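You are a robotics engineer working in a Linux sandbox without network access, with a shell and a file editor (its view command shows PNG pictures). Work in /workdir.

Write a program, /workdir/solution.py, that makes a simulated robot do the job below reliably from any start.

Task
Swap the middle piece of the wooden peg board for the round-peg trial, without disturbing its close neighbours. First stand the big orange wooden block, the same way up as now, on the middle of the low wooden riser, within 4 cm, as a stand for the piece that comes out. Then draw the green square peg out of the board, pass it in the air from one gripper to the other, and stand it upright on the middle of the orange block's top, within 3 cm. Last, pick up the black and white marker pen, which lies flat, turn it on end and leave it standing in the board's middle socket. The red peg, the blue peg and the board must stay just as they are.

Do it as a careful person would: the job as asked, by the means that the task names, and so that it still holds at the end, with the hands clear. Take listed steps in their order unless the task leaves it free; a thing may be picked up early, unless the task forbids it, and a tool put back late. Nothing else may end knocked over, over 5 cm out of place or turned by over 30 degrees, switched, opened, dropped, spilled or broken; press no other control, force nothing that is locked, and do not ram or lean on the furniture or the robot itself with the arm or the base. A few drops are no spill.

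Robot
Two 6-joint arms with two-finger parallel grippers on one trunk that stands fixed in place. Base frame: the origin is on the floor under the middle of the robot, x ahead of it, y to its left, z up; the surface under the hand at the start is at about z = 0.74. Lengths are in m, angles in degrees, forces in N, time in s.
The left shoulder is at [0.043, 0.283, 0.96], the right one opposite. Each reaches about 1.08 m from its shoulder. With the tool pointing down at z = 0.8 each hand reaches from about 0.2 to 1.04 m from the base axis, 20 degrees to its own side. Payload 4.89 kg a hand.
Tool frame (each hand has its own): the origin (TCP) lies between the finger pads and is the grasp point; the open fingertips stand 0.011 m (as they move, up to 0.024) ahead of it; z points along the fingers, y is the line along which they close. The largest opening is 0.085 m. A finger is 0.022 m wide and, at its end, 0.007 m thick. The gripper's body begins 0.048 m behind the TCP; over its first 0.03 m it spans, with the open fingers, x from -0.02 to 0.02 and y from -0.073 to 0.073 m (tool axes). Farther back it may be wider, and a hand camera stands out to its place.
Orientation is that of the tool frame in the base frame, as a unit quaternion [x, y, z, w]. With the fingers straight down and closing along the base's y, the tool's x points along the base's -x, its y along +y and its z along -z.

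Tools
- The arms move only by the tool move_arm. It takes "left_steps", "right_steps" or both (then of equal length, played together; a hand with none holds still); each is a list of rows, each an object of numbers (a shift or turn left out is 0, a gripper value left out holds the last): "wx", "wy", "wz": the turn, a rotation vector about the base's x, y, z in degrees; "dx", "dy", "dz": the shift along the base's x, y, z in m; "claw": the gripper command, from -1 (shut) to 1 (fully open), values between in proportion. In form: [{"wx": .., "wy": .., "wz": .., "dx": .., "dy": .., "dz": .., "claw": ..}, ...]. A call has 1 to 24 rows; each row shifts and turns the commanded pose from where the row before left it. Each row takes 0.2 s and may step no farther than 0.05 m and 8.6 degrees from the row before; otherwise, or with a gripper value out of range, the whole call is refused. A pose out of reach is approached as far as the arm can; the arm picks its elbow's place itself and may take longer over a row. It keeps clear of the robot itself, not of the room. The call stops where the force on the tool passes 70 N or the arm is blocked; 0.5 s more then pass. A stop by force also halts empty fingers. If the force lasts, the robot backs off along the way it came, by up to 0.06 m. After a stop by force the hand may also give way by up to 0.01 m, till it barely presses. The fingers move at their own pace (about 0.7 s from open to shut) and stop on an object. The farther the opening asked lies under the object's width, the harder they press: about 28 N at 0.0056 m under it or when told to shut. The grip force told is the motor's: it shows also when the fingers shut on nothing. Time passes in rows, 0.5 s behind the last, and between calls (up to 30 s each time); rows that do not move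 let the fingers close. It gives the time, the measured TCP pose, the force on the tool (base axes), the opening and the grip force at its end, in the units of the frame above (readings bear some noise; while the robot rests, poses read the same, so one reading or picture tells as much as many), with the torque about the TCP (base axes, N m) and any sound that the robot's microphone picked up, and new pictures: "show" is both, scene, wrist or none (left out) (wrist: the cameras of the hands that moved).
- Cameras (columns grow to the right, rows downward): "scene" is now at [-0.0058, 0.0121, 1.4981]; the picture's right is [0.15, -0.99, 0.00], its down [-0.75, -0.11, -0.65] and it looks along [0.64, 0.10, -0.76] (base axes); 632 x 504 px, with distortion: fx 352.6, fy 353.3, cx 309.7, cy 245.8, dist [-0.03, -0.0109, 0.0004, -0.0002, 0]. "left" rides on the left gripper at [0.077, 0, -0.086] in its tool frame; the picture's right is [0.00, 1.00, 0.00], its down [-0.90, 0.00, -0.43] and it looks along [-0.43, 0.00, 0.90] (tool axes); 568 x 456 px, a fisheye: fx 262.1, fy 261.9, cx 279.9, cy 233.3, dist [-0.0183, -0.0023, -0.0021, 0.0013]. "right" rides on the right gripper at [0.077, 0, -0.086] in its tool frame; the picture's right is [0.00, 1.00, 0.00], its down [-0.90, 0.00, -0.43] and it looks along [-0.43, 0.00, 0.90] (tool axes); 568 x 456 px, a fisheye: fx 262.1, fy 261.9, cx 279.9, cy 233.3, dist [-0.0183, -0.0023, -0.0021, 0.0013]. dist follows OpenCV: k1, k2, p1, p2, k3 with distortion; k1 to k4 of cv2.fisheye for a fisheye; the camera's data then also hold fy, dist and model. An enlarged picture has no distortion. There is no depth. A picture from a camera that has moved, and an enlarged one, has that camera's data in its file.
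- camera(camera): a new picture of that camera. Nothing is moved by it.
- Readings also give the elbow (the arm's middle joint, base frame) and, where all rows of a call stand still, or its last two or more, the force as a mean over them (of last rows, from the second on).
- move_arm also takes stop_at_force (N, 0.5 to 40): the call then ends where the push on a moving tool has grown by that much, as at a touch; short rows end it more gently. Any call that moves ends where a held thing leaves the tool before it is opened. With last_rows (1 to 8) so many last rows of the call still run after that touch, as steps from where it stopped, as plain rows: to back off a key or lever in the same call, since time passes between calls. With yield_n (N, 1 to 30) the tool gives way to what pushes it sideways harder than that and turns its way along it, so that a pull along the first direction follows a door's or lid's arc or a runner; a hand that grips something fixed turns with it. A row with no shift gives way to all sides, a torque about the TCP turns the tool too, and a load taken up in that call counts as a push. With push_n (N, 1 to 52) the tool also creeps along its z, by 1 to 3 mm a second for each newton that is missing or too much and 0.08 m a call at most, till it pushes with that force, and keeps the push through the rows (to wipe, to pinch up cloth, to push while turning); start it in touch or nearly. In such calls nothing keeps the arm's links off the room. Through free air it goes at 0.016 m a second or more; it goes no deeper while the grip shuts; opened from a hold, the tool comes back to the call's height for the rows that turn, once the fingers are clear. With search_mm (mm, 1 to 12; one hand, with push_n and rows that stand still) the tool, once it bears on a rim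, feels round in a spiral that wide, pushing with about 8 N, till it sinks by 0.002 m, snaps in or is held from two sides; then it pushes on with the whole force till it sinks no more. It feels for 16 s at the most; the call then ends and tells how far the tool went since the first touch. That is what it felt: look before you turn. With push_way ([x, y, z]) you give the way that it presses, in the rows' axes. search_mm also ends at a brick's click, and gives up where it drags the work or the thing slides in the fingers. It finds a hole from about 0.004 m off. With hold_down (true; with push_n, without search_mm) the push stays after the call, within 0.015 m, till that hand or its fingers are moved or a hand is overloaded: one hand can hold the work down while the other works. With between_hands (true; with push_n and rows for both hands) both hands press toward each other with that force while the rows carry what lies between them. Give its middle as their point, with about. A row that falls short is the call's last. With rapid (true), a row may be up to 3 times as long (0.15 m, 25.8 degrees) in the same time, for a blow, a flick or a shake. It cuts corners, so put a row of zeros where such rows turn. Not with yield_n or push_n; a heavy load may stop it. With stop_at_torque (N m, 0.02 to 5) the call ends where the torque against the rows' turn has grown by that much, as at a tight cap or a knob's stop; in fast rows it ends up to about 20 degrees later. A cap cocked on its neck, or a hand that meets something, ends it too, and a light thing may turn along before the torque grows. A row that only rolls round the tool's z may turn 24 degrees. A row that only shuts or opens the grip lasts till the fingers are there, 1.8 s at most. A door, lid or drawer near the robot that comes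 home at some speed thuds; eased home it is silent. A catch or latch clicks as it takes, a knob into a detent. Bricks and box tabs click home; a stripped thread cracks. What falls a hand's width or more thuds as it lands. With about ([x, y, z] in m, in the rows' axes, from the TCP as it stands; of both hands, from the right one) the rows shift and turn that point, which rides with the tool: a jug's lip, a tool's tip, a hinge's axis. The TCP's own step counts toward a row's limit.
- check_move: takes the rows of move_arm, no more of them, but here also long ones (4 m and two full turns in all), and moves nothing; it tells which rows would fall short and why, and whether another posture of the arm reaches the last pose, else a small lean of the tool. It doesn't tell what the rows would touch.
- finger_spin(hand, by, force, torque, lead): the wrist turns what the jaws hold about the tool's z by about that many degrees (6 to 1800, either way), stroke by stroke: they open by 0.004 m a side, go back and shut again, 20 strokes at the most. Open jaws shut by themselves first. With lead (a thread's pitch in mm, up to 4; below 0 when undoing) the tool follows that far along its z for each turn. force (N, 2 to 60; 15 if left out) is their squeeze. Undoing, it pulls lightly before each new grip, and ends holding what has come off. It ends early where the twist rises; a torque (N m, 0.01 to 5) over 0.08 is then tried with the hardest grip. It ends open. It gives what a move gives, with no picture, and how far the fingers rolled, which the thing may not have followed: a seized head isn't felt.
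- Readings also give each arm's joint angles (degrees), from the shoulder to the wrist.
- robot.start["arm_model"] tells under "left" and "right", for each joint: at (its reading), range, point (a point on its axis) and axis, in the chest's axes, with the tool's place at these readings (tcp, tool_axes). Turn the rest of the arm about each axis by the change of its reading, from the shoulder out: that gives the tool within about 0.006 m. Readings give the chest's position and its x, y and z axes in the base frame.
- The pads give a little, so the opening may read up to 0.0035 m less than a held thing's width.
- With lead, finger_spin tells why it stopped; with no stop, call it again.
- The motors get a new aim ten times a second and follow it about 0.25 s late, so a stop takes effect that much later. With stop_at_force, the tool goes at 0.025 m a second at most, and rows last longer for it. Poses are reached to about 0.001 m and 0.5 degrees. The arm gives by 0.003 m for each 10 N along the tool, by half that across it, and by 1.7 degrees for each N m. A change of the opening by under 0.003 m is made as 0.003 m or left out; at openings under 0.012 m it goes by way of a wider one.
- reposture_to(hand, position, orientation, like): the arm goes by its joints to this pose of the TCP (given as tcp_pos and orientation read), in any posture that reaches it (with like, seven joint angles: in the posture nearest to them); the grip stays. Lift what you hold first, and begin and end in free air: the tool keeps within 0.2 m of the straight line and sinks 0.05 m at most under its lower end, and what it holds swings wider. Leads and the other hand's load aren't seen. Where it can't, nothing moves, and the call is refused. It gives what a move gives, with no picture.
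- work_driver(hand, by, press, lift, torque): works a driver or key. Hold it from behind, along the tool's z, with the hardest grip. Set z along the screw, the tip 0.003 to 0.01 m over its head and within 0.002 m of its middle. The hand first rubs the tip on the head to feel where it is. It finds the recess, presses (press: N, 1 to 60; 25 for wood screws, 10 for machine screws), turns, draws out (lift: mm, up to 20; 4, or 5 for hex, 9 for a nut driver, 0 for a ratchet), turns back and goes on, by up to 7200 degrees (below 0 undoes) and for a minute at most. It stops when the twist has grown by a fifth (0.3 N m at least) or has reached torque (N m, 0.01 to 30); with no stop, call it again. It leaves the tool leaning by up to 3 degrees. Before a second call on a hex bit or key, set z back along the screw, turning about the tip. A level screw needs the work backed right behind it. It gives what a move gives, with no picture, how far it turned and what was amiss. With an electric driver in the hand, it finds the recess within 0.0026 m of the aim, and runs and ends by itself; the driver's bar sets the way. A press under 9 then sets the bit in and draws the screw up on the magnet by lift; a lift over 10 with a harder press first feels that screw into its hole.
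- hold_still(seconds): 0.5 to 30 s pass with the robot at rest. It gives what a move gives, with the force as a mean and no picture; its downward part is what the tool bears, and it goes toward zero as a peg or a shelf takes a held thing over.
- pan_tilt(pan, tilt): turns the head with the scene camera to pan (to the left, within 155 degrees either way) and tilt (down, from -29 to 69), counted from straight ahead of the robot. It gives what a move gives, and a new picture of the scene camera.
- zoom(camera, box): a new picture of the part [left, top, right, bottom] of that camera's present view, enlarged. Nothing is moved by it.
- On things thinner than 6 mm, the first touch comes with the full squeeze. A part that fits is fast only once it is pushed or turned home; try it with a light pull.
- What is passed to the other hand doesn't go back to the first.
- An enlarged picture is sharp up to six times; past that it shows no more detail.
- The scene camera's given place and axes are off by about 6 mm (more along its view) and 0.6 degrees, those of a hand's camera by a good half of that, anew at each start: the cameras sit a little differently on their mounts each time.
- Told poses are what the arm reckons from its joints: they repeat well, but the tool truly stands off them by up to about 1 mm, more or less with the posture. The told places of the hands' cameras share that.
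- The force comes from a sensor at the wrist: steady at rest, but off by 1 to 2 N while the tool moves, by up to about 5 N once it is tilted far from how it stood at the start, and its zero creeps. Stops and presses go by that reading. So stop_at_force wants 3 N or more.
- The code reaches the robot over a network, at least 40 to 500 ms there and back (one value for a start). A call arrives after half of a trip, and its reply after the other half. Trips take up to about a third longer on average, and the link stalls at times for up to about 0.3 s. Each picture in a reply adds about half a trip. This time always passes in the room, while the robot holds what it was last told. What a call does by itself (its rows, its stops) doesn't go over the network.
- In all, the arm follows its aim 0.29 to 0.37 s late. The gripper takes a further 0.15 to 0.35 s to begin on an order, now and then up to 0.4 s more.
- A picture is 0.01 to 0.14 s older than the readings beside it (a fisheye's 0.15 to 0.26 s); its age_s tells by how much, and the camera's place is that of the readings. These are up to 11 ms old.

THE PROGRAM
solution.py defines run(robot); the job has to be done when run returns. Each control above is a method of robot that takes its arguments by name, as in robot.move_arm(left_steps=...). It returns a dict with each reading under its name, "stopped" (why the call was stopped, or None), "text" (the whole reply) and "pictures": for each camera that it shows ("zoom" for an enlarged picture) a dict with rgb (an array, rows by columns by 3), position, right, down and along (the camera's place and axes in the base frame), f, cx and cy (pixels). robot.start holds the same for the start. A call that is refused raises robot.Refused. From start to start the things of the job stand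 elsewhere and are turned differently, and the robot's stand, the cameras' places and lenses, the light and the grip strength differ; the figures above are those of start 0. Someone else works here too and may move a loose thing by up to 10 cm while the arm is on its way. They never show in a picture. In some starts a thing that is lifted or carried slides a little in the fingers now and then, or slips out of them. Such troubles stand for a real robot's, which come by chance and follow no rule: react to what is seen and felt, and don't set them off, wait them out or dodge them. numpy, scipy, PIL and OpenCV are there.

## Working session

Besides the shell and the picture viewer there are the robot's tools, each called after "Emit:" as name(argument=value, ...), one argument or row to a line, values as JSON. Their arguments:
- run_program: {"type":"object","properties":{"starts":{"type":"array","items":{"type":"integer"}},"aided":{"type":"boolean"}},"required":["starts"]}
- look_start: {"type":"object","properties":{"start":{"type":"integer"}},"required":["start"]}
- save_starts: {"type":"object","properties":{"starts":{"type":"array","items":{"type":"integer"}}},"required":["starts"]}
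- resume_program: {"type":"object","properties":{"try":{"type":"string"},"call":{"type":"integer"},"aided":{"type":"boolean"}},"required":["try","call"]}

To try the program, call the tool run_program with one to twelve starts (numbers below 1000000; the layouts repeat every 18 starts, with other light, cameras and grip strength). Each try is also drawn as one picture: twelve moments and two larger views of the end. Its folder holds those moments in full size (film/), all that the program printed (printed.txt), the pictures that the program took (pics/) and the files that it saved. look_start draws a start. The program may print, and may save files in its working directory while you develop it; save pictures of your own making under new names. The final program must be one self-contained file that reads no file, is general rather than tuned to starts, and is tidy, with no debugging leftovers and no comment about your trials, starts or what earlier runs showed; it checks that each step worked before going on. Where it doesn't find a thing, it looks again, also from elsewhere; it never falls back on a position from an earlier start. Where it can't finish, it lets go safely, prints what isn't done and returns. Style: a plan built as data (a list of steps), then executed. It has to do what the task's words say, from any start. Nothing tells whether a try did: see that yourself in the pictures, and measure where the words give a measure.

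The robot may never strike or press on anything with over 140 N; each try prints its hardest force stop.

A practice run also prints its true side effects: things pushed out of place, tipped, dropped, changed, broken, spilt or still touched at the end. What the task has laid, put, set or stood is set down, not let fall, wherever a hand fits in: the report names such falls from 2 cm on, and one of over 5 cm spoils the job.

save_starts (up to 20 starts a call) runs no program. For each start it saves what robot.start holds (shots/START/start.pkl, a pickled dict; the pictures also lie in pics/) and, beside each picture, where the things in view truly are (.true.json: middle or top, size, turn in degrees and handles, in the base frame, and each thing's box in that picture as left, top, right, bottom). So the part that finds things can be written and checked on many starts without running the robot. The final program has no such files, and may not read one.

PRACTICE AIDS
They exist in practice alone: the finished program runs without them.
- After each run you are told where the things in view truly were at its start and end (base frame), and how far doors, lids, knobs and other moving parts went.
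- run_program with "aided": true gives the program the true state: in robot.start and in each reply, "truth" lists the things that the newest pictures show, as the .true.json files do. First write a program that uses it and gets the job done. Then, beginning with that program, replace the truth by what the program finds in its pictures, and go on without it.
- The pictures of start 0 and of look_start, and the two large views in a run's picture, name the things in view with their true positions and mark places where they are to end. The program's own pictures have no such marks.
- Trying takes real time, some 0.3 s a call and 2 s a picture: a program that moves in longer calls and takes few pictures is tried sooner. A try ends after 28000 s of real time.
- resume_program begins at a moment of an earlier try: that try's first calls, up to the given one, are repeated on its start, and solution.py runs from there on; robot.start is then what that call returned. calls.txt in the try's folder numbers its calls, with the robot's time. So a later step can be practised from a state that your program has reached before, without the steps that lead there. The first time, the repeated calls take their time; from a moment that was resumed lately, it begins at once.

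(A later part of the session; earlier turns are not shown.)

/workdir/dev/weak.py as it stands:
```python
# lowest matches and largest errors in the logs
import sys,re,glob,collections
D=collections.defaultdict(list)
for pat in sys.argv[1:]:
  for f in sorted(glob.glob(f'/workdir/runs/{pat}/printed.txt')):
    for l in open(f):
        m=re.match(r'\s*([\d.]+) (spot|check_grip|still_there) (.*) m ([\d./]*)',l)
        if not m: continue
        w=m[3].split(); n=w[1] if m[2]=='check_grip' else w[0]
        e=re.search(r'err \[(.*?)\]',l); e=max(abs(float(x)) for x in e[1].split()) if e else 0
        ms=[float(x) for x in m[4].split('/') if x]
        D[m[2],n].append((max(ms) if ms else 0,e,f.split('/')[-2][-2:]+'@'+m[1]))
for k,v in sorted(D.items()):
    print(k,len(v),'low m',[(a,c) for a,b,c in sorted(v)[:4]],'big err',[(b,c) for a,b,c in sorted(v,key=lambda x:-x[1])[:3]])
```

```bash
cd /workdir && cat parts/40_grasps.py; cat dev/hooks.py; cat dev/ev.sh
```

```text
# ---------------------------------------------------------------- choosing grips and places

HOVER = 0.09            # height over a thing from which the hand looks at it
OPENING = {"block": WIDE, "green": 0.062, "pen": 0.056}
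SUPPORT = {"block": "riser", "green": "block", "pen": "board"}
PAUSE_HEIGHT = {"block": 0.03, "green": 0.035, "pen": SOCKET_DEPTH + 0.025}     # over its place
APPROACH = shift(z=-0.08)


def raised(pose, height):
    return shift(z=height) @ pose


def withdrawn(name, pose):
    """Where the open hand goes to leave a thing that it has let go."""
    return raised(pose, 0.08) if name == "block" else pose @ APPROACH


def ease(space, poses):
    """A score for the joint slack and clearance at some tool poses; None if one of them is not free."""
    _, slack, clear = space.judge(np.array(poses))
    if slack.min() < 0 or clear.min() < 0.006:
        return None
    return min(slack.min(), 25) + 0.02 * slack.min() + 500 * min(clear.min(), 0.02)


def descent(pose, height):
    return [raised(pose, h) for h in np.linspace(0, height, 4)]


def block_grips(block):
    """(penalty, tool pose): across the block's width, as deep as the fingers' links allow."""
    for back, tilt in product((0, 180), (0, 18, 28, 36, 44, -18, -28, -36, -44)):
        depth = 0.03 * np.cos(np.radians(tilt)) - 0.0195 * abs(np.sin(np.radians(tilt))) - 0.004
        yield 0.3 * abs(tilt) + 8 * (tilt > 0), block @ tool_pose((0, 0, SIZE["block"][2] / 2 - depth), back, tilt)


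def standing_grips(peg, row):
    """(penalty, tool pose): the peg's top, best with the fingers shutting across the row of pegs."""
    for toward, tilt in product(range(0, 360, 90), (-12, -22, -32)):
        pose = peg @ tool_pose((0, 0, SIZE["peg"][2] / 2 - 0.004), toward, tilt)
        yield 0.1 * abs(tilt) + 30 * abs(pose[:3, 1] @ row), pose


def slanted_grips(rod, width, offset, tilts):
    """(tilt, tool pose) for a rod that lies or leans. The fingers touch it at the offset from its middle,
    and are tilted toward the end that will be down once it is turned on end."""
    along = shift(*rod[:3, 3]) @ turn("z", heading(rod[:3, 2])) @ turn("y", lean(rod) - 90)
    for roll, tilt in product(range(0, 360, 15), tilts):
        sin, cos = np.sin(np.radians(tilt)), np.cos(np.radians(tilt))
        ahead = offset + fingertip(width) * sin - 0.011 * cos
        above = 0.002 - width / 2 + fingertip(width) * cos + 0.011 * abs(sin)
        pose = along @ turn("x", roll) @ tool_pose((ahead, 0, above), 0, -tilt)
        if lean(rod) < 110 and abs(pose[2, 1]) < 0.15 and pose[2, 2] < -0.4:
            yield tilt, pose


def grips_of(name, pose, board):
    """The ways to take a thing. The pen may be turned either end down, but stands best on its butt."""
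    if name == "block":
        return list(block_grips(pose))
    if name == "green" and lean(pose) < 20:
        near_board = gap(pose, board)[0] < 0.08
        return list(standing_grips(pose, board[:3, 0] * near_board))
    ways = [(0, 0, 0.018)] if name == "green" else [(0, 0, 0.003), (9, 0, 0.018), (8, 180, 0.003), (17, 180, 0.018)]
    return [(penalty + 0.6 * (45 - tilt) + 30 * abs(grip[2, 1]), grip) for penalty, flip, offset in ways
            for tilt, grip in slanted_grips(pose @ turn("x", flip), size_of(name)[0], offset, (45, 35, 25))]


def makeshift_grips(name, pose):
    """The ways to take a lying thing that do only to shift it."""
    width, _, length = size_of(name)
    return [(40 * abs(share) + 0.1 * abs(tilt), grip)
            for flip, share in product((0, 180), (0.1, 0.25, 0.4, -0.1, -0.25) if name != "block" else ())
            for tilt, grip in slanted_grips(pose @ turn("x", flip), width, share * length, range(-30, 51, 10))]


def end_down(thing, tool):
    """The pose of a rod, turned if need be so that the end which the fingers point to is its lower one."""
    return thing @ turn("x", 180) if thing[:3, 2] @ tool[:3, 2] > 0 else thing


def taking_grip(peg, giver):
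    """The second hand's pose on the peg's lower half, from the side away from the first hand."""
    peg = end_down(peg, giver)
    toward = heading(-(inverse(peg) @ giver)[:3, 2])
    aim = tool_pose((0, 0, -0.017), 90 * np.round(toward / 90), 65)
    return peg @ aim @ shift(z=0.012 - fingertip(SIZE["peg"][0]))


@dataclass
class Grip:
    hand: str
    pose: np.ndarray
    makeshift: bool = False


class Job(Observer):
    """The robot with its choices, and how far the job has come."""

    def __init__(self, robot):
        super().__init__(robot)
        self.placed = set()
        self.taker = None       # the hand that the peg has been passed to
        self.setbacks = 0       # with each one, the choices stray further from the usual ones
        self.random = np.random.default_rng(0)

    def stray(self, count):
        return self.random.normal(size=count) * min(1.5 * self.setbacks, 6)

    def best(self, options, what):
        """The choice with the highest score from (score, choice) pairs."""
        if not options:
            raise Trouble(f"there is no way to {what}")
        return options[np.argmax(np.array([score for score, _ in options]) + self.stray(len(options)))][1]

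    def place_of(self, name):
        support = self.at[SUPPORT[name]]
        return in_socket(support, name) if name == "pen" else on_top(support, SUPPORT[name], name)

    def places(self, hand, name, inside):
        """(score, tool pose) for the turns about the vertical in which a hand can set a thing down."""
        space = self.space(hand, OPENING[name], (name,), alone=True)
        inside = end_down(inside, np.eye(4))
        for yaw in range(0, 360, 10):
            pose = self.place_of(name) @ turn("z", yaw) @ inverse(inside)
            score = ease(space, [*descent(pose, 0.06), withdrawn(name, pose)])
            if score is None:
                continue
            if name == "pen":
                eye, pen = self.overview.pose()[:3, 3], raised(self.place_of(name), PAUSE_HEIGHT[name])
                hidden = space.hides(raised(pose, PAUSE_HEIGHT[name]), eye, pen[:3, 3] - np.outer((0.02, 0.06), UP))
                score += -15 if hidden else 10 * (abs(pose[:3, 1] @ unit((pen[:3, 3] - eye) * [1, 1, 0])) - 1)
            yield score, pose

    def choose_place(self, name):
        """The tool pose that sets a held thing down at its place, with little rolling of the wrist."""
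        hand = self.holder(name)

        def roll(pose):
            return np.nan_to_num(self.arms[hand].solve(pose[None])[0][0, 5])

        return self.best([(score - 0.01 * abs(roll(pose) - roll(self.tcp(hand))), pose)
                          for score, pose in self.places(hand, name, self.held[hand][1])], f"set the {name} down")

    def free_grips(self, name, hand, grips):
        """(score, penalty, tool pose) for those of the grips that a hand can come down on and shut in."""
        wide, shut = (self.space(hand, width, (name,), alone=True) for width in (OPENING[name], size_of(name).min()))
        for penalty, pose in grips:
            score = ease(wide, descent(pose, HOVER))
            if score is not None and shut.judge(pose[None])[2][0] > 0.003:
                yield score, penalty, pose

    def good_grips(self, name, thing):
        """(score, grip) for the grips on a thing with which it can be set down at its place later."""
        to_pass = name == "green" and not self.taker
        for hand in (self.taker,) if name == "green" and self.taker else HANDS:
            for take, penalty, pose in self.free_grips(name, hand, grips_of(name, thing, self.at["board"])):
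                last_hand, last_grip = (OTHER[hand], taking_grip(thing, pose)) if to_pass else (hand, pose)
                puts = [score for score, _ in self.places(last_hand, name, inverse(last_grip) @ thing)]
                if puts:
                    reach = thing[:2, 3] - self.arms[hand].base[:2]
                    bonus = 5 * pose[:2, 2] @ unit(reach) if to_pass else -3 * np.linalg.norm(reach)
                    yield min(take, max(puts)) - penalty + bonus, Grip(hand, pose)

    def choose_grip(self, name):
        """The best grip on a thing; where it lies awkwardly, one that does to shift it."""
        options = list(self.good_grips(name, self.at[name])) or [
            (score - penalty + 60 * (name == "green" and hand == self.taker), Grip(hand, pose, makeshift=True))
            for hand in HANDS
            for score, penalty, pose in self.free_grips(name, hand, makeshift_grips(name, self.at[name]))]
        return self.best(options, f"take the {name}")

    def choose_spot(self, hand):
        """The tool pose that sets a held thing on the nearest bare part of the table where it can be taken again."""
        name, inside = self.held[hand]
        thing, size = levelled(self.where(name)), size_of(name)
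        spots = grid(0.05, (0.35, -0.4), (0.8, 0.6))
        spots = spots[(self.room_around(spots) > size.max() / 2 + 0.05) & (self.bareness(spots) > 0.85)]
        spots[:, 2] = TABLE_Z + half_height(thing, size)
        space = self.space(hand, OPENING[name], (name,), alone=True)
        for spot, yaw in product(sorted(spots, key=lambda spot: np.linalg.norm(spot - thing[:3, 3])),
                                 (0, 45, -45, 90, -90, 135, -135, 180)):
            aside = shift(*spot) @ turn("z", yaw) @ make_pose(thing[:3, :3])
            pose = aside @ inverse(inside)
            if (ease(space, [*descent(pose, HOVER), withdrawn(name, pose)]) or 0) > 12 and any(self.good_grips(name, aside)):
                return pose
        raise Trouble(f"there is no room to put the {name} aside")

    def choose_meeting(self, giver):
        """The giving hand's pose for the hand-over: over a free part of the table, easy for both arms."""
        taker, giving = OTHER[giver], inverse(end_down(self.held[giver][1], np.eye(4)))
        taking = taking_grip(np.eye(4), giving)
        pegs = np.array([shift(*spot) @ shift(z=TABLE_Z + 0.115) @ turn("z", yaw)
                         for spot, yaw in product(grid(0.04, (0.36, -0.2), (0.66, 0.3)), range(0, 360, 10))])
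        plans = ((giver, giving), (taker, taking), (taker, taking @ APPROACH))
        slack = np.min([self.arms[hand].slack(self.arms[hand].solve(pegs @ pose)[0]) for hand, pose in plans], 0)
        score = np.minimum(slack, 30) + 0.1 * slack + self.stray(len(pegs))
        score += 200 * np.minimum(self.room_around(pegs[:, :3, 3]), 0.13) - 20 * np.abs(pegs[:, 1, 3])
        score += 10 * self.bareness(pegs[:, :3, 3])
        giver_space, taker_space = self.space(giver, alone=True), self.space(taker, OPENING["green"], alone=True)
        for index in np.argsort(-np.where(slack > 0, score, -np.inf))[:600]:
            give, take = pegs[index] @ giving, pegs[index] @ taking
            giving_arm = self.arm_balls(giver, give)
            taker_space.other_arm = giving_arm[:, np.linalg.norm(giving_arm[0, :, :3] - give[:3, 3], axis=1) > 0.06]
            if (taker_space.quality(straight(take @ APPROACH, take), 0.015) is not None
                    and giver_space.quality(straight(give @ APPROACH, give), 0.02) is not None):
                return give
        raise Trouble("there is no place for the hands to meet")

    def viewpoints(self, hand, target, count):
        """Free tool poses from which a hand's camera sees a point, turned as far apart as may be."""
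        space = self.space(hand, alone=True)
        poses = [tool_pose(target, toward, tilt) @ shift(-0.02, 0, -0.13)
                 for tilt, toward in product((0, 20, -25, 40), range(0, 360, 30))]
        poses = [pose for pose in poses if (space.quality(pose[None], 0.035) or 0) > 8]
        chosen = sorted(poses, key=lambda pose: gap(pose, self.tcp(hand))[1])[:1]
        while 0 < len(chosen) < count:
            chosen.append(max(poses, key=lambda pose: min(min(gap(pose, other)[1], 90) for other in chosen)))
        return chosen




# ======== development hooks (not part of the final program)
import pickle, sys, traceback
np.set_printoptions(suppress=True,linewidth=200)
NAMES={"wooden block":"block","wooden riser":"riser","peg board":"board","red square peg":"red","green square peg":"green","blue square peg":"blue","marker pen":"pen"}
LOG=[]; _call=Body.call; LAST={}
def _tag():
    names=[f.name for f in traceback.extract_stack() if f.name in ("survey","aim","pick","hand_over","put","carry","confirm","finish","check_grip","find","put_aside","set_down","back_off","still_there")]
    return "/".join(names)
def call(self,control,**a):
    r=_call(self,control,**a); tag=_tag()
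    if r.get("pictures"):
        LOG.append(dict(tag=tag,pictures={k:dict(p,rgb=cv2.imencode(".png",p["rgb"])[1]) for k,p in r["pictures"].items()},truth=r.get("truth"),reading={k:v for k,v in self.reading.items() if k.startswith(("left_","right_","clock"))},held=dict(self.held),at=dict(self.at),cams={n:(c.mount,c.wood) for n,c in self.cameras.items()}))
    if r.get("stopped"): print(f"{self.reading['clock']:6.1f}   stopped:",tag,r["stopped"][:90])
    if control=="check_move" and "fall short" in r["text"]: print("   CHECK",tag,r["text"][-200:])
    for t in r.get("truth") or []:
        n=NAMES.get(t["name"])
        if n and "centre" in t:
            h=self.holder(n); c=np.array(t["centre"]); self.__dict__.setdefault("true",{})[n]=t
            if h:
                i=apply(inverse(self.tcp(h)),c[None])[0]
                if (n,h) in LAST and np.linalg.norm(i-LAST[n,h])>0.0035: print(f"{self.reading['clock']:6.1f}   TRUE SLIDE {n} in {h} {(LAST[n,h]*1000).round()} -> {(i*1000).round()} tilt {t['tilt']} z {c[2]} {tag}")
                if (n,h) not in LAST or np.linalg.norm(i-LAST[n,h])>0.0035: LAST[n,h]=i
                LAST.pop(n,None)
            else:
                for h in HANDS: LAST.pop((n,h),None)
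                if n in LAST and np.linalg.norm(c-LAST[n])>0.003: print(f"{self.reading['clock']:6.1f}   TRUE MOVE {n} {LAST[n]} -> {c} tilt {t['tilt']} {tag}")
                if n not in LAST or np.linalg.norm(c-LAST[n])>0.003: LAST[n]=c
    return r
Body.call=call
def _err(self,n):
    t=getattr(self,"true",{}).get(n)
    return "" if t is None or (n not in self.at and not self.holder(n)) else f"err {((self.where(n)[:3,3]-t['centre'])*1000).round(1)} true tilt {t['tilt']}"
def _wrap(cls,name,show):
    f=getattr(cls,name)
    def g(self,*a,**k):
        r=f(self,*a,**k); print(f"{self.reading['clock']:6.1f} {name}",show(self,r,*a)); return r
    setattr(cls,name,g)
FITS=[]; _best=best_fit
def best_fit(*a,**k):
    f=_best(*a,**k); FITS.append(f); return f
def _m():
    s=" m "+"/".join(f"{f.match:.2f}" for f in FITS[-3:]); FITS.clear(); return s
_wrap(Observer,"spot",lambda s,r,n,*a:f"{n} {r} {_err(s,n)}"+_m())
_wrap(Observer,"still_there",lambda s,r,n,*a:f"{n} {r}"+_m())
_wrap(Observer,"check_grip",lambda s,r,h,*a:f"{h} {s.held[h][0]} slid {r*1000:.1f} lean {lean(s.where(s.held[h][0])):.1f} {_err(s,s.held[h][0])}"+_m())
_wrap(Body,"grasp",lambda s,r,h,n:f"{h} {n} {r} {s.opening(h)}")
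_wrap(Job,"choose_grip",lambda s,r,n:f"{n} {r.hand} {tool_coords(r.pose).round(3)} {r.makeshift}")
_wrap(Job,"choose_place",lambda s,r,n:f"{n} {tool_coords(r).round(3)}")
_wrap(Job,"choose_meeting",lambda s,r,n:f"{n} {tool_coords(r).round(3)}")
_wrap(Observer,"fence_off",lambda s,r:f"edge {s.walls[-1][0][1,3]+.56:.2f}")
_wrap(Job,"choose_spot",lambda s,r,n:f"{n} {tool_coords(r).round(3)}")
_sock=fit_in_socket
def fit_in_socket(*a):
    f=_sock(*a); (f.match>.4) and print("       in socket",f.pose[:3,3].round(4),f"lean {lean(f.pose):.1f} match {f.match:.2f}"); FITS[-2:]=[f]; return f
_run=run
def run(robot):
    try: _run(robot)
    except Exception: traceback.print_exc(file=sys.stdout)
    pickle.dump(LOG,open("log.pkl","wb"))
    print("."*10+"\n"*3000)
#!/bin/sh
# events only
for d in "$@"; do echo "=== $d"; grep -v '^\s*$' runs/$d/printed.txt | grep -E 'TRUE|^[a-zA-Z]|False m|left the tool|CHECK|Trace|Error' | grep -v 'left the tool' | cut -c1-150; done
```

```bash
cd /workdir && ls -la runs/010_start14; wc runs/010_start14/printed.txt runs/010_start14/calls.txt; cat runs/010_start14/calls.txt | head -30; diff runs/010_start14/solution.py solution.py | head -40; wc runs/010_start14/solution.py
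```

```text
total 7640
drwxr-xr-x  4 agent agent    4096 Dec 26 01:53 .
drwxr-xr-x 33 agent agent    4096 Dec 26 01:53 ..
-rw-r--r--  1 agent agent     197 Jan  1  1970 calls.txt
drwxr-xr-x  2 agent agent    4096 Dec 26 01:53 film
-rw-r--r--  1 agent agent 1236698 Jan  1  1970 film.png
-rw-r--r--  1 agent agent 6513961 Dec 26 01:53 look.pkl
drwxr-xr-x  2 agent agent    4096 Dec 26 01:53 pics
-rw-r--r--  1 agent agent       0 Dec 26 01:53 printed.txt
-rw-r--r--  1 agent agent   47169 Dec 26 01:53 solution.py
  0   0   0 runs/010_start14/printed.txt
 11  44 197 runs/010_start14/calls.txt
 11  44 197 total
1 0.3 s check_move
2 3.1 s move_arm
3 3.4 s check_move
4 7.2 s move_arm
5 9.0 s pan_tilt
6 11.0 s pan_tilt
7 12.9 s pan_tilt
8 15.4 s pan_tilt
9 17.5 s pan_tilt
10 20.1 s pan_tilt
11 20.6 s camera
279c279,280
<     boxes: list                 # (pose, size) of the things that stand about
---
>     boxes: list                     # (pose, size) of the things that stand about
>     walls: list                     # the same for what cannot be passed over
298a300,301
>         whole = np.concatenate([moving, upper], 1)
>         gaps += [box_gap(whole, pose, size) for pose, size in self.walls]
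300c303
<             gaps.append(ball_gap(np.concatenate([moving, upper], 1), self.other_arm) - 0.01)
---
>             gaps.append(ball_gap(whole, self.other_arm) - 0.01)
360a364,365
> 
> 
785a791,792
> 
> 
790c797
< REST = {"left": tool_pose((0.45, 0.58, 1.10)), "right": tool_pose((0.45, -0.52, 1.10))}
---
> REST = {"left": tool_pose((0.45, 0.58, 1.10)), "right": tool_pose((0.39, -0.50, 1.10))}
828a836
>         self.walls = []     # (pose, size) of the rooms that the arms keep out of
873c881
<         space = Space(self.arms[hand], self.opening(hand) if opening is None else opening, boxes)
---
>         space = Space(self.arms[hand], self.opening(hand) if opening is None else opening, boxes, self.walls)
902c910,911
<         """Play a path; returns True if a touch harder than the guard (N) ended it."""
---
>         """Play a path; returns True if a block, or a touch harder than the guard (N), ended it."""
>         options = {"stop_at_force": guard} if guard else {}
904,905c913,914
<             stopped = self.move(hand, rows_through(self.tcp(hand), poses), **({"stop_at_force": guard} if guard else {}))
<             reached = np.argmin([gap(self.tcp(hand), pose)[0] for pose in poses])
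---
>             stopped = self.move(hand, rows_through(self.tcp(hand), poses), **options)
>             earlier = poses[max(self.progress(hand, poses) - 4, 0)]
908,909c917,918
  976  5776 47169 runs/010_start14/solution.py
```

Emit:
run_program(
  starts=[14,17,8,3,11,9],
  aided=true,
)

```text
start 14: the program ran to its end; ended at 364 s after 185 calls; force stops 0; side effects: none; picture: runs/011_start14/film.png
truly, at the start (base frame, m): wooden block middle [0.472, -0.012, 0.786], turned -71.0 degrees; wooden riser top [0.946, 0.006, 0.813], turned -90.0 degrees; green square peg middle [0.63, 0.144, 0.794], turned -90.0 degrees; marker pen middle [0.347, 0.316, 0.749], turned 59.0 degrees; middle peg socket top [0.63, 0.144, 0.752], turned -90.0 degrees; red square peg middle [0.63, 0.214, 0.794], turned -90.0 degrees; blue square peg middle [0.63, 0.074, 0.794], turned -90.0 degrees; peg board middle [0.63, 0.144, 0.761], turned -90.0 degrees; loose 5 mm hex key middle [0.775, 0.521, 0.742], turned -65.0 degrees; dark hex key middle [0.716, 0.653, 0.741], turned 15.0 degrees
truly, at the end (base frame, m): wooden block middle [0.945, 0.006, 0.859], turned -50.0 degrees; wooden riser top [0.946, 0.006, 0.813], turned -90.0 degrees; green square peg middle [0.948, 0.006, 0.948], turned -49.0 degrees; marker pen middle [0.632, 0.144, 0.819], turned 94.0 degrees; middle peg socket top [0.63, 0.144, 0.752], turned -90.0 degrees; red square peg middle [0.63, 0.214, 0.794], turned -90.0 degrees; blue square peg middle [0.63, 0.074, 0.794], turned -90.0 degrees

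start 17: the program ran to its end; ended at 324 s after 195 calls; force stops 0; side effects: none; picture: runs/011_start17/film.png
truly, at the start (base frame, m): wooden block middle [0.439, 0.254, 0.786], turned 13.0 degrees; wooden riser top [0.996, 0.062, 0.813], turned -90.0 degrees; green square peg middle [0.68, 0.201, 0.794], turned -90.0 degrees; marker pen middle [0.534, 0.413, 0.749], turned -111.0 degrees; middle peg socket top [0.68, 0.201, 0.752], turned -90.0 degrees; red square peg middle [0.68, 0.271, 0.794], turned -90.0 degrees; blue square peg middle [0.68, 0.131, 0.794], turned -90.0 degrees; peg board middle [0.68, 0.201, 0.761], turned -90.0 degrees
truly, at the end (base frame, m): wooden block middle [0.995, 0.061, 0.859], turned 130.0 degrees; wooden riser top [0.996, 0.062, 0.813], turned -90.0 degrees; green square peg middle [0.995, 0.062, 0.948], turned -40.0 degrees; marker pen middle [0.679, 0.201, 0.819], turned -85.0 degrees; middle peg socket top [0.68, 0.201, 0.752], turned -90.0 degrees; red square peg middle [0.68, 0.271, 0.794], turned -90.0 degrees; blue square peg middle [0.68, 0.131, 0.794], turned -90.0 degrees; thin hex key middle [0.575, 0.74, 0.741], turned 97.0 degrees

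start 8: the program ran to its end; ended at 399 s after 199 calls; force stops 0; side effects: none; picture: runs/011_start8/film.png
truly, at the start (base frame, m): wooden block middle [0.439, 0.293, 0.786], turned 13.0 degrees; wooden riser top [0.996, 0.101, 0.813], turned -90.0 degrees; green square peg middle [0.68, 0.24, 0.794], turned -90.0 degrees; marker pen middle [0.441, 0.595, 0.749], turned 90.0 degrees; middle peg socket top [0.68, 0.24, 0.752], turned -90.0 degrees; red square peg middle [0.68, 0.31, 0.794], turned -90.0 degrees; blue square peg middle [0.68, 0.17, 0.794], turned -90.0 degrees; thin hex key middle [0.575, 0.69, 0.741], turned 97.0 degrees; dark hex key middle [0.766, 0.603, 0.741], turned 15.0 degrees; peg board middle [0.68, 0.24, 0.761], turned -90.0 degrees; loose 5 mm hex key middle [0.825, 0.471, 0.742], turned -65.0 degrees
truly, at the end (base frame, m): wooden block middle [0.994, 0.102, 0.859], turned 140.0 degrees; wooden riser top [0.996, 0.101, 0.813], turned -90.0 degrees; green square peg middle [0.997, 0.103, 0.948], turned -30.0 degrees; marker pen middle [0.679, 0.241, 0.819], turned -86.0 degrees; middle peg socket top [0.68, 0.24, 0.752], turned -90.0 degrees; red square peg middle [0.68, 0.31, 0.794], turned -90.0 degrees; blue square peg middle [0.68, 0.17, 0.794], turned -90.0 degrees; thin hex key middle [0.575, 0.69, 0.741], turned 97.0 degrees

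start 3: the program ran to its end; ended at 445 s after 267 calls; force stops 0; side effects: none; picture: runs/011_start3/film.png
truly, at the start (base frame, m): wooden block middle [0.409, 0.022, 0.786], turned 143.0 degrees; wooden riser top [0.896, 0.049, 0.813], turned -90.0 degrees; green square peg middle [0.58, 0.187, 0.794], turned -90.0 degrees; marker pen middle [0.471, 0.54, 0.749], turned -87.0 degrees; middle peg socket top [0.58, 0.187, 0.752], turned -90.0 degrees; red square peg middle [0.58, 0.257, 0.794], turned -90.0 degrees; blue square peg middle [0.58, 0.117, 0.794], turned -90.0 degrees; peg board middle [0.58, 0.187, 0.761], turned -90.0 degrees; thin hex key middle [0.475, 0.69, 0.741], turned 97.0 degrees; dark hex key middle [0.666, 0.603, 0.741], turned 15.0 degrees; loose 5 mm hex key middle [0.725, 0.471, 0.742], turned -65.0 degrees; wooden riser middle [0.896, 0.049, 0.776], turned -90.0 degrees
truly, at the end (base frame, m): wooden block middle [0.896, 0.05, 0.859], turned -59.0 degrees; wooden riser top [0.896, 0.049, 0.813], turned -90.0 degrees; green square peg middle [0.897, 0.049, 0.948], turned -9.0 degrees; marker pen middle [0.579, 0.187, 0.819], turned -85.0 degrees; middle peg socket top [0.58, 0.187, 0.752], turned -90.0 degrees; red square peg middle [0.58, 0.257, 0.794], turned -90.0 degrees; blue square peg middle [0.58, 0.117, 0.794], turned -90.0 degrees; dark hex key middle [0.666, 0.603, 0.741], turned 15.0 degrees
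truly, parts that move: socket screw turns from 0 (shut) to 270 (open) degrees: 0 at the start, 0 to 0 on the way, 0 at the end

start 11: the program ran to its end; ended at 330 s after 201 calls; force stops 0; side effects: none; picture: runs/011_start11/film.png
truly, at the start (base frame, m): wooden block middle [0.382, -0.145, 0.786], turned -55.0 degrees; wooden riser top [0.896, -0.22, 0.813], turned -90.0 degrees; green square peg middle [0.58, -0.082, 0.794], turned -90.0 degrees; marker pen middle [0.291, 0.241, 0.749], turned 177.0 degrees; middle peg socket top [0.58, -0.082, 0.752], turned -90.0 degrees; red square peg middle [0.58, -0.012, 0.794], turned -90.0 degrees; blue square peg middle [0.58, -0.152, 0.794], turned -90.0 degrees; peg board middle [0.58, -0.082, 0.761], turned -90.0 degrees; loose 5 mm hex key middle [0.725, 0.221, 0.742], turned -65.0 degrees; dark hex key middle [0.666, 0.353, 0.741], turned 15.0 degrees; 4 mm hex key middle [0.828, 0.243, 0.749], turned -101.0 degrees; 6 mm hex key middle [0.832, 0.244, 0.749], turned -101.0 degrees; 7 mm hex key middle [0.835, 0.251, 0.746], turned -101.0 degrees
truly, at the end (base frame, m): wooden block middle [0.896, -0.22, 0.859], turned -70.0 degrees; wooden riser top [0.896, -0.22, 0.813], turned -90.0 degrees; green square peg middle [0.897, -0.219, 0.948], turned 180.0 degrees; marker pen middle [0.58, -0.081, 0.819], turned -91.0 degrees; middle peg socket top [0.58, -0.082, 0.752], turned -90.0 degrees; red square peg middle [0.58, -0.012, 0.794], turned -90.0 degrees; blue square peg middle [0.58, -0.152, 0.794], turned -90.0 degrees; thin hex key middle [0.475, 0.44, 0.741], turned 97.0 degrees; wooden cube middle [0.56, 0.76, 0.765], turned -78.0 degrees
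truly, parts that move: socket screw turns from 0 (shut) to 270 (open) degrees: 0 at the start, 0 to 0 on the way, 0 at the end

start 9: the program ran to its end; ended at 349 s after 185 calls; force stops 0; side effects: none; picture: runs/011_start9/film.png
truly, at the start (base frame, m): wooden block middle [0.465, -0.16, 0.786], turned -102.0 degrees; wooden riser top [0.874, -0.288, 0.813], turned -90.0 degrees; green square peg middle [0.558, -0.15, 0.794], turned -90.0 degrees; marker pen middle [0.448, 0.261, 0.749], turned -128.0 degrees; middle peg socket top [0.558, -0.15, 0.752], turned -90.0 degrees; red square peg middle [0.558, -0.08, 0.794], turned -90.0 degrees; blue square peg middle [0.558, -0.22, 0.794], turned -90.0 degrees; peg board middle [0.558, -0.15, 0.761], turned -90.0 degrees
truly, at the end (base frame, m): wooden block middle [0.874, -0.287, 0.859], turned -120.0 degrees; wooden riser top [0.874, -0.288, 0.813], turned -90.0 degrees; green square peg middle [0.874, -0.287, 0.948], turned -161.0 degrees; marker pen middle [0.558, -0.151, 0.819], turned -84.0 degrees; middle peg socket top [0.558, -0.15, 0.752], turned -90.0 degrees; red square peg middle [0.558, -0.08, 0.794], turned -90.0 degrees; blue square peg middle [0.558, -0.22, 0.794], turned -90.0 degrees; thin hex key middle [0.525, 0.49, 0.741], turned 97.0 degrees; wooden cube middle [0.61, 0.81, 0.765], turned -78.0 degrees
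truly, parts that move: socket screw turns from 0 (shut) to 270 (open) degrees: 0 at the start, 0 to 0 on the way, 0 at the end
```

```bash
cd /workdir && dev/ev.sh 011_start14 011_start17 011_start8 011_start3 011_start11 011_start9; grep -h fence_off runs/011_*/printed.txt; python3 dev/weak.py '011_*' | head -30
```

```text
=== 011_start14
The job is done.
=== 011_start17
The job is done.
=== 011_start8
 155.3   TRUE SLIDE block in left [-21.  -1.  31.] -> [-23.  -1.  35.] tilt 1 z 0.822 put/carry
The job is done.
=== 011_start3
 129.3   TRUE SLIDE block in left [-7. -0. 26.] -> [ 21.  -8. 112.] tilt 0 z 0.786 put/carry
stand the block on the middle of the riser: the block slipped out of the left hand
 149.7   TRUE MOVE block [0.45  0.025 0.786] -> [0.438 0.078 0.786] tilt 0 pick/aim
 150.8   TRUE MOVE block [0.438 0.078 0.786] -> [0.43  0.115 0.786] tilt 0 pick/aim
 176.3   TRUE SLIDE block in left [-8. -0. 26.] -> [-11.  24.  74.] tilt 0 z 0.786 put/carry
stand the block on the middle of the riser: the block slipped out of the left hand
 374.9   TRUE SLIDE pen in left [-6. -2. 24.] -> [25.  4. 96.] tilt 0 z 0.749 put/carry
stand the pen in the middle socket: the pen slipped out of the left hand
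The job is done.
=== 011_start11
 273.5   TRUE MOVE pen [0.291 0.241 0.749] -> [0.275 0.313 0.749] tilt 0 pick/aim
 274.6 still_there pen False m 0.02
The job is done.
=== 011_start9
The job is done.
  14.9 fence_off edge -0.59
  17.1 fence_off edge -0.31
  13.9 fence_off edge -0.30
  14.2 fence_off edge -0.33
  17.4 fence_off edge -0.34
  16.2 fence_off edge -0.53
('check_grip', 'block') 19 low m [(0.46, 't8@147.5'), (0.55, '11@129.4'), (0.56, 't3@124.8'), (0.57, '11@124.1')] big err [(3.2, '17@126.1'), (2.4, 't8@171.2'), (2.1, 't8@165.5')]
('check_grip', 'green') 31 low m [(0.46, 't3@316.4'), (0.52, 't3@305.1'), (0.56, 't8@280.0'), (0.58, '17@232.3')] big err [(2.6, 't3@312.5'), (2.6, 't3@316.4'), (2.5, 't8@290.5')]
('check_grip', 'pen') 14 low m [(0.34, 't3@368.6'), (0.39, '17@293.7'), (0.49, 't9@310.8'), (0.49, 't8@351.6')] big err [(3.7, 't8@351.6'), (2.1, '11@298.2'), (2.1, 't3@421.6')]
('spot', 'block') 23 low m [(0.78, '17@113.3'), (0.88, '14@131.3'), (0.88, 't8@131.2'), (0.95, 't9@123.0')] big err [(14.0, '14@27.8'), (14.0, 't9@26.3'), (11.3, '11@24.3')]
('spot', 'board') 6 low m [(1.0, 't3@15.9'), (1.0, '17@15.5'), (1.0, 't8@19.4'), (1.0, '11@16.5')] big err [(16.0, 't9@18.0'), (14.2, '14@19.1'), (11.5, '11@16.5')]
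('spot', 'green') 12 low m [(1.0, '11@175.5'), (1.0, '17@184.1'), (1.0, 't3@242.2'), (1.0, 't3@255.0')] big err [(1.5, 't8@218.8'), (1.0, 't9@188.8'), (0.9, 't8@201.8')]
('spot', 'pen') 22 low m [(0.59, '11@278.9'), (0.73, '11@270.1'), (0.73, '11@285.0'), (0.8, 't9@295.9')] big err [(4.3, 't3@93.2'), (4.3, 't3@339.9'), (2.1, '17@263.5')]
('spot', 'riser') 12 low m [(1.0, '11@22.1'), (1.0, '14@25.1'), (1.0, '17@21.0'), (1.0, 't8@25.7')] big err [(4.1, 't3@21.3'), (3.5, 't8@106.8'), (1.4, 't3@91.2')]
('still_there', 'block') 8 low m [(0.75, '17@117.1'), (0.75, 't8@136.2'), (0.8, 't3@161.2'), (0.81, '14@135.9')] big err [(0, '11@114.9'), (0, '14@135.9'), (0, '17@117.1')]
('still_there', 'green') 6 low m [(0.87, '17@188.2'), (0.87, 't3@259.2'), (0.88, '14@205.6'), (0.95, '11@179.7')] big err [(0, '11@179.7'), (0, '14@205.6'), (0, '17@188.2')]
('still_there', 'pen') 8 low m [(0.02, '11@274.6'), (0.59, '11@289.4'), (0.75, 't3@360.0'), (0.77, 't9@301.0')] big err [(0, '11@274.6'), (0, '11@289.4'), (0, '14@318.9')]
```

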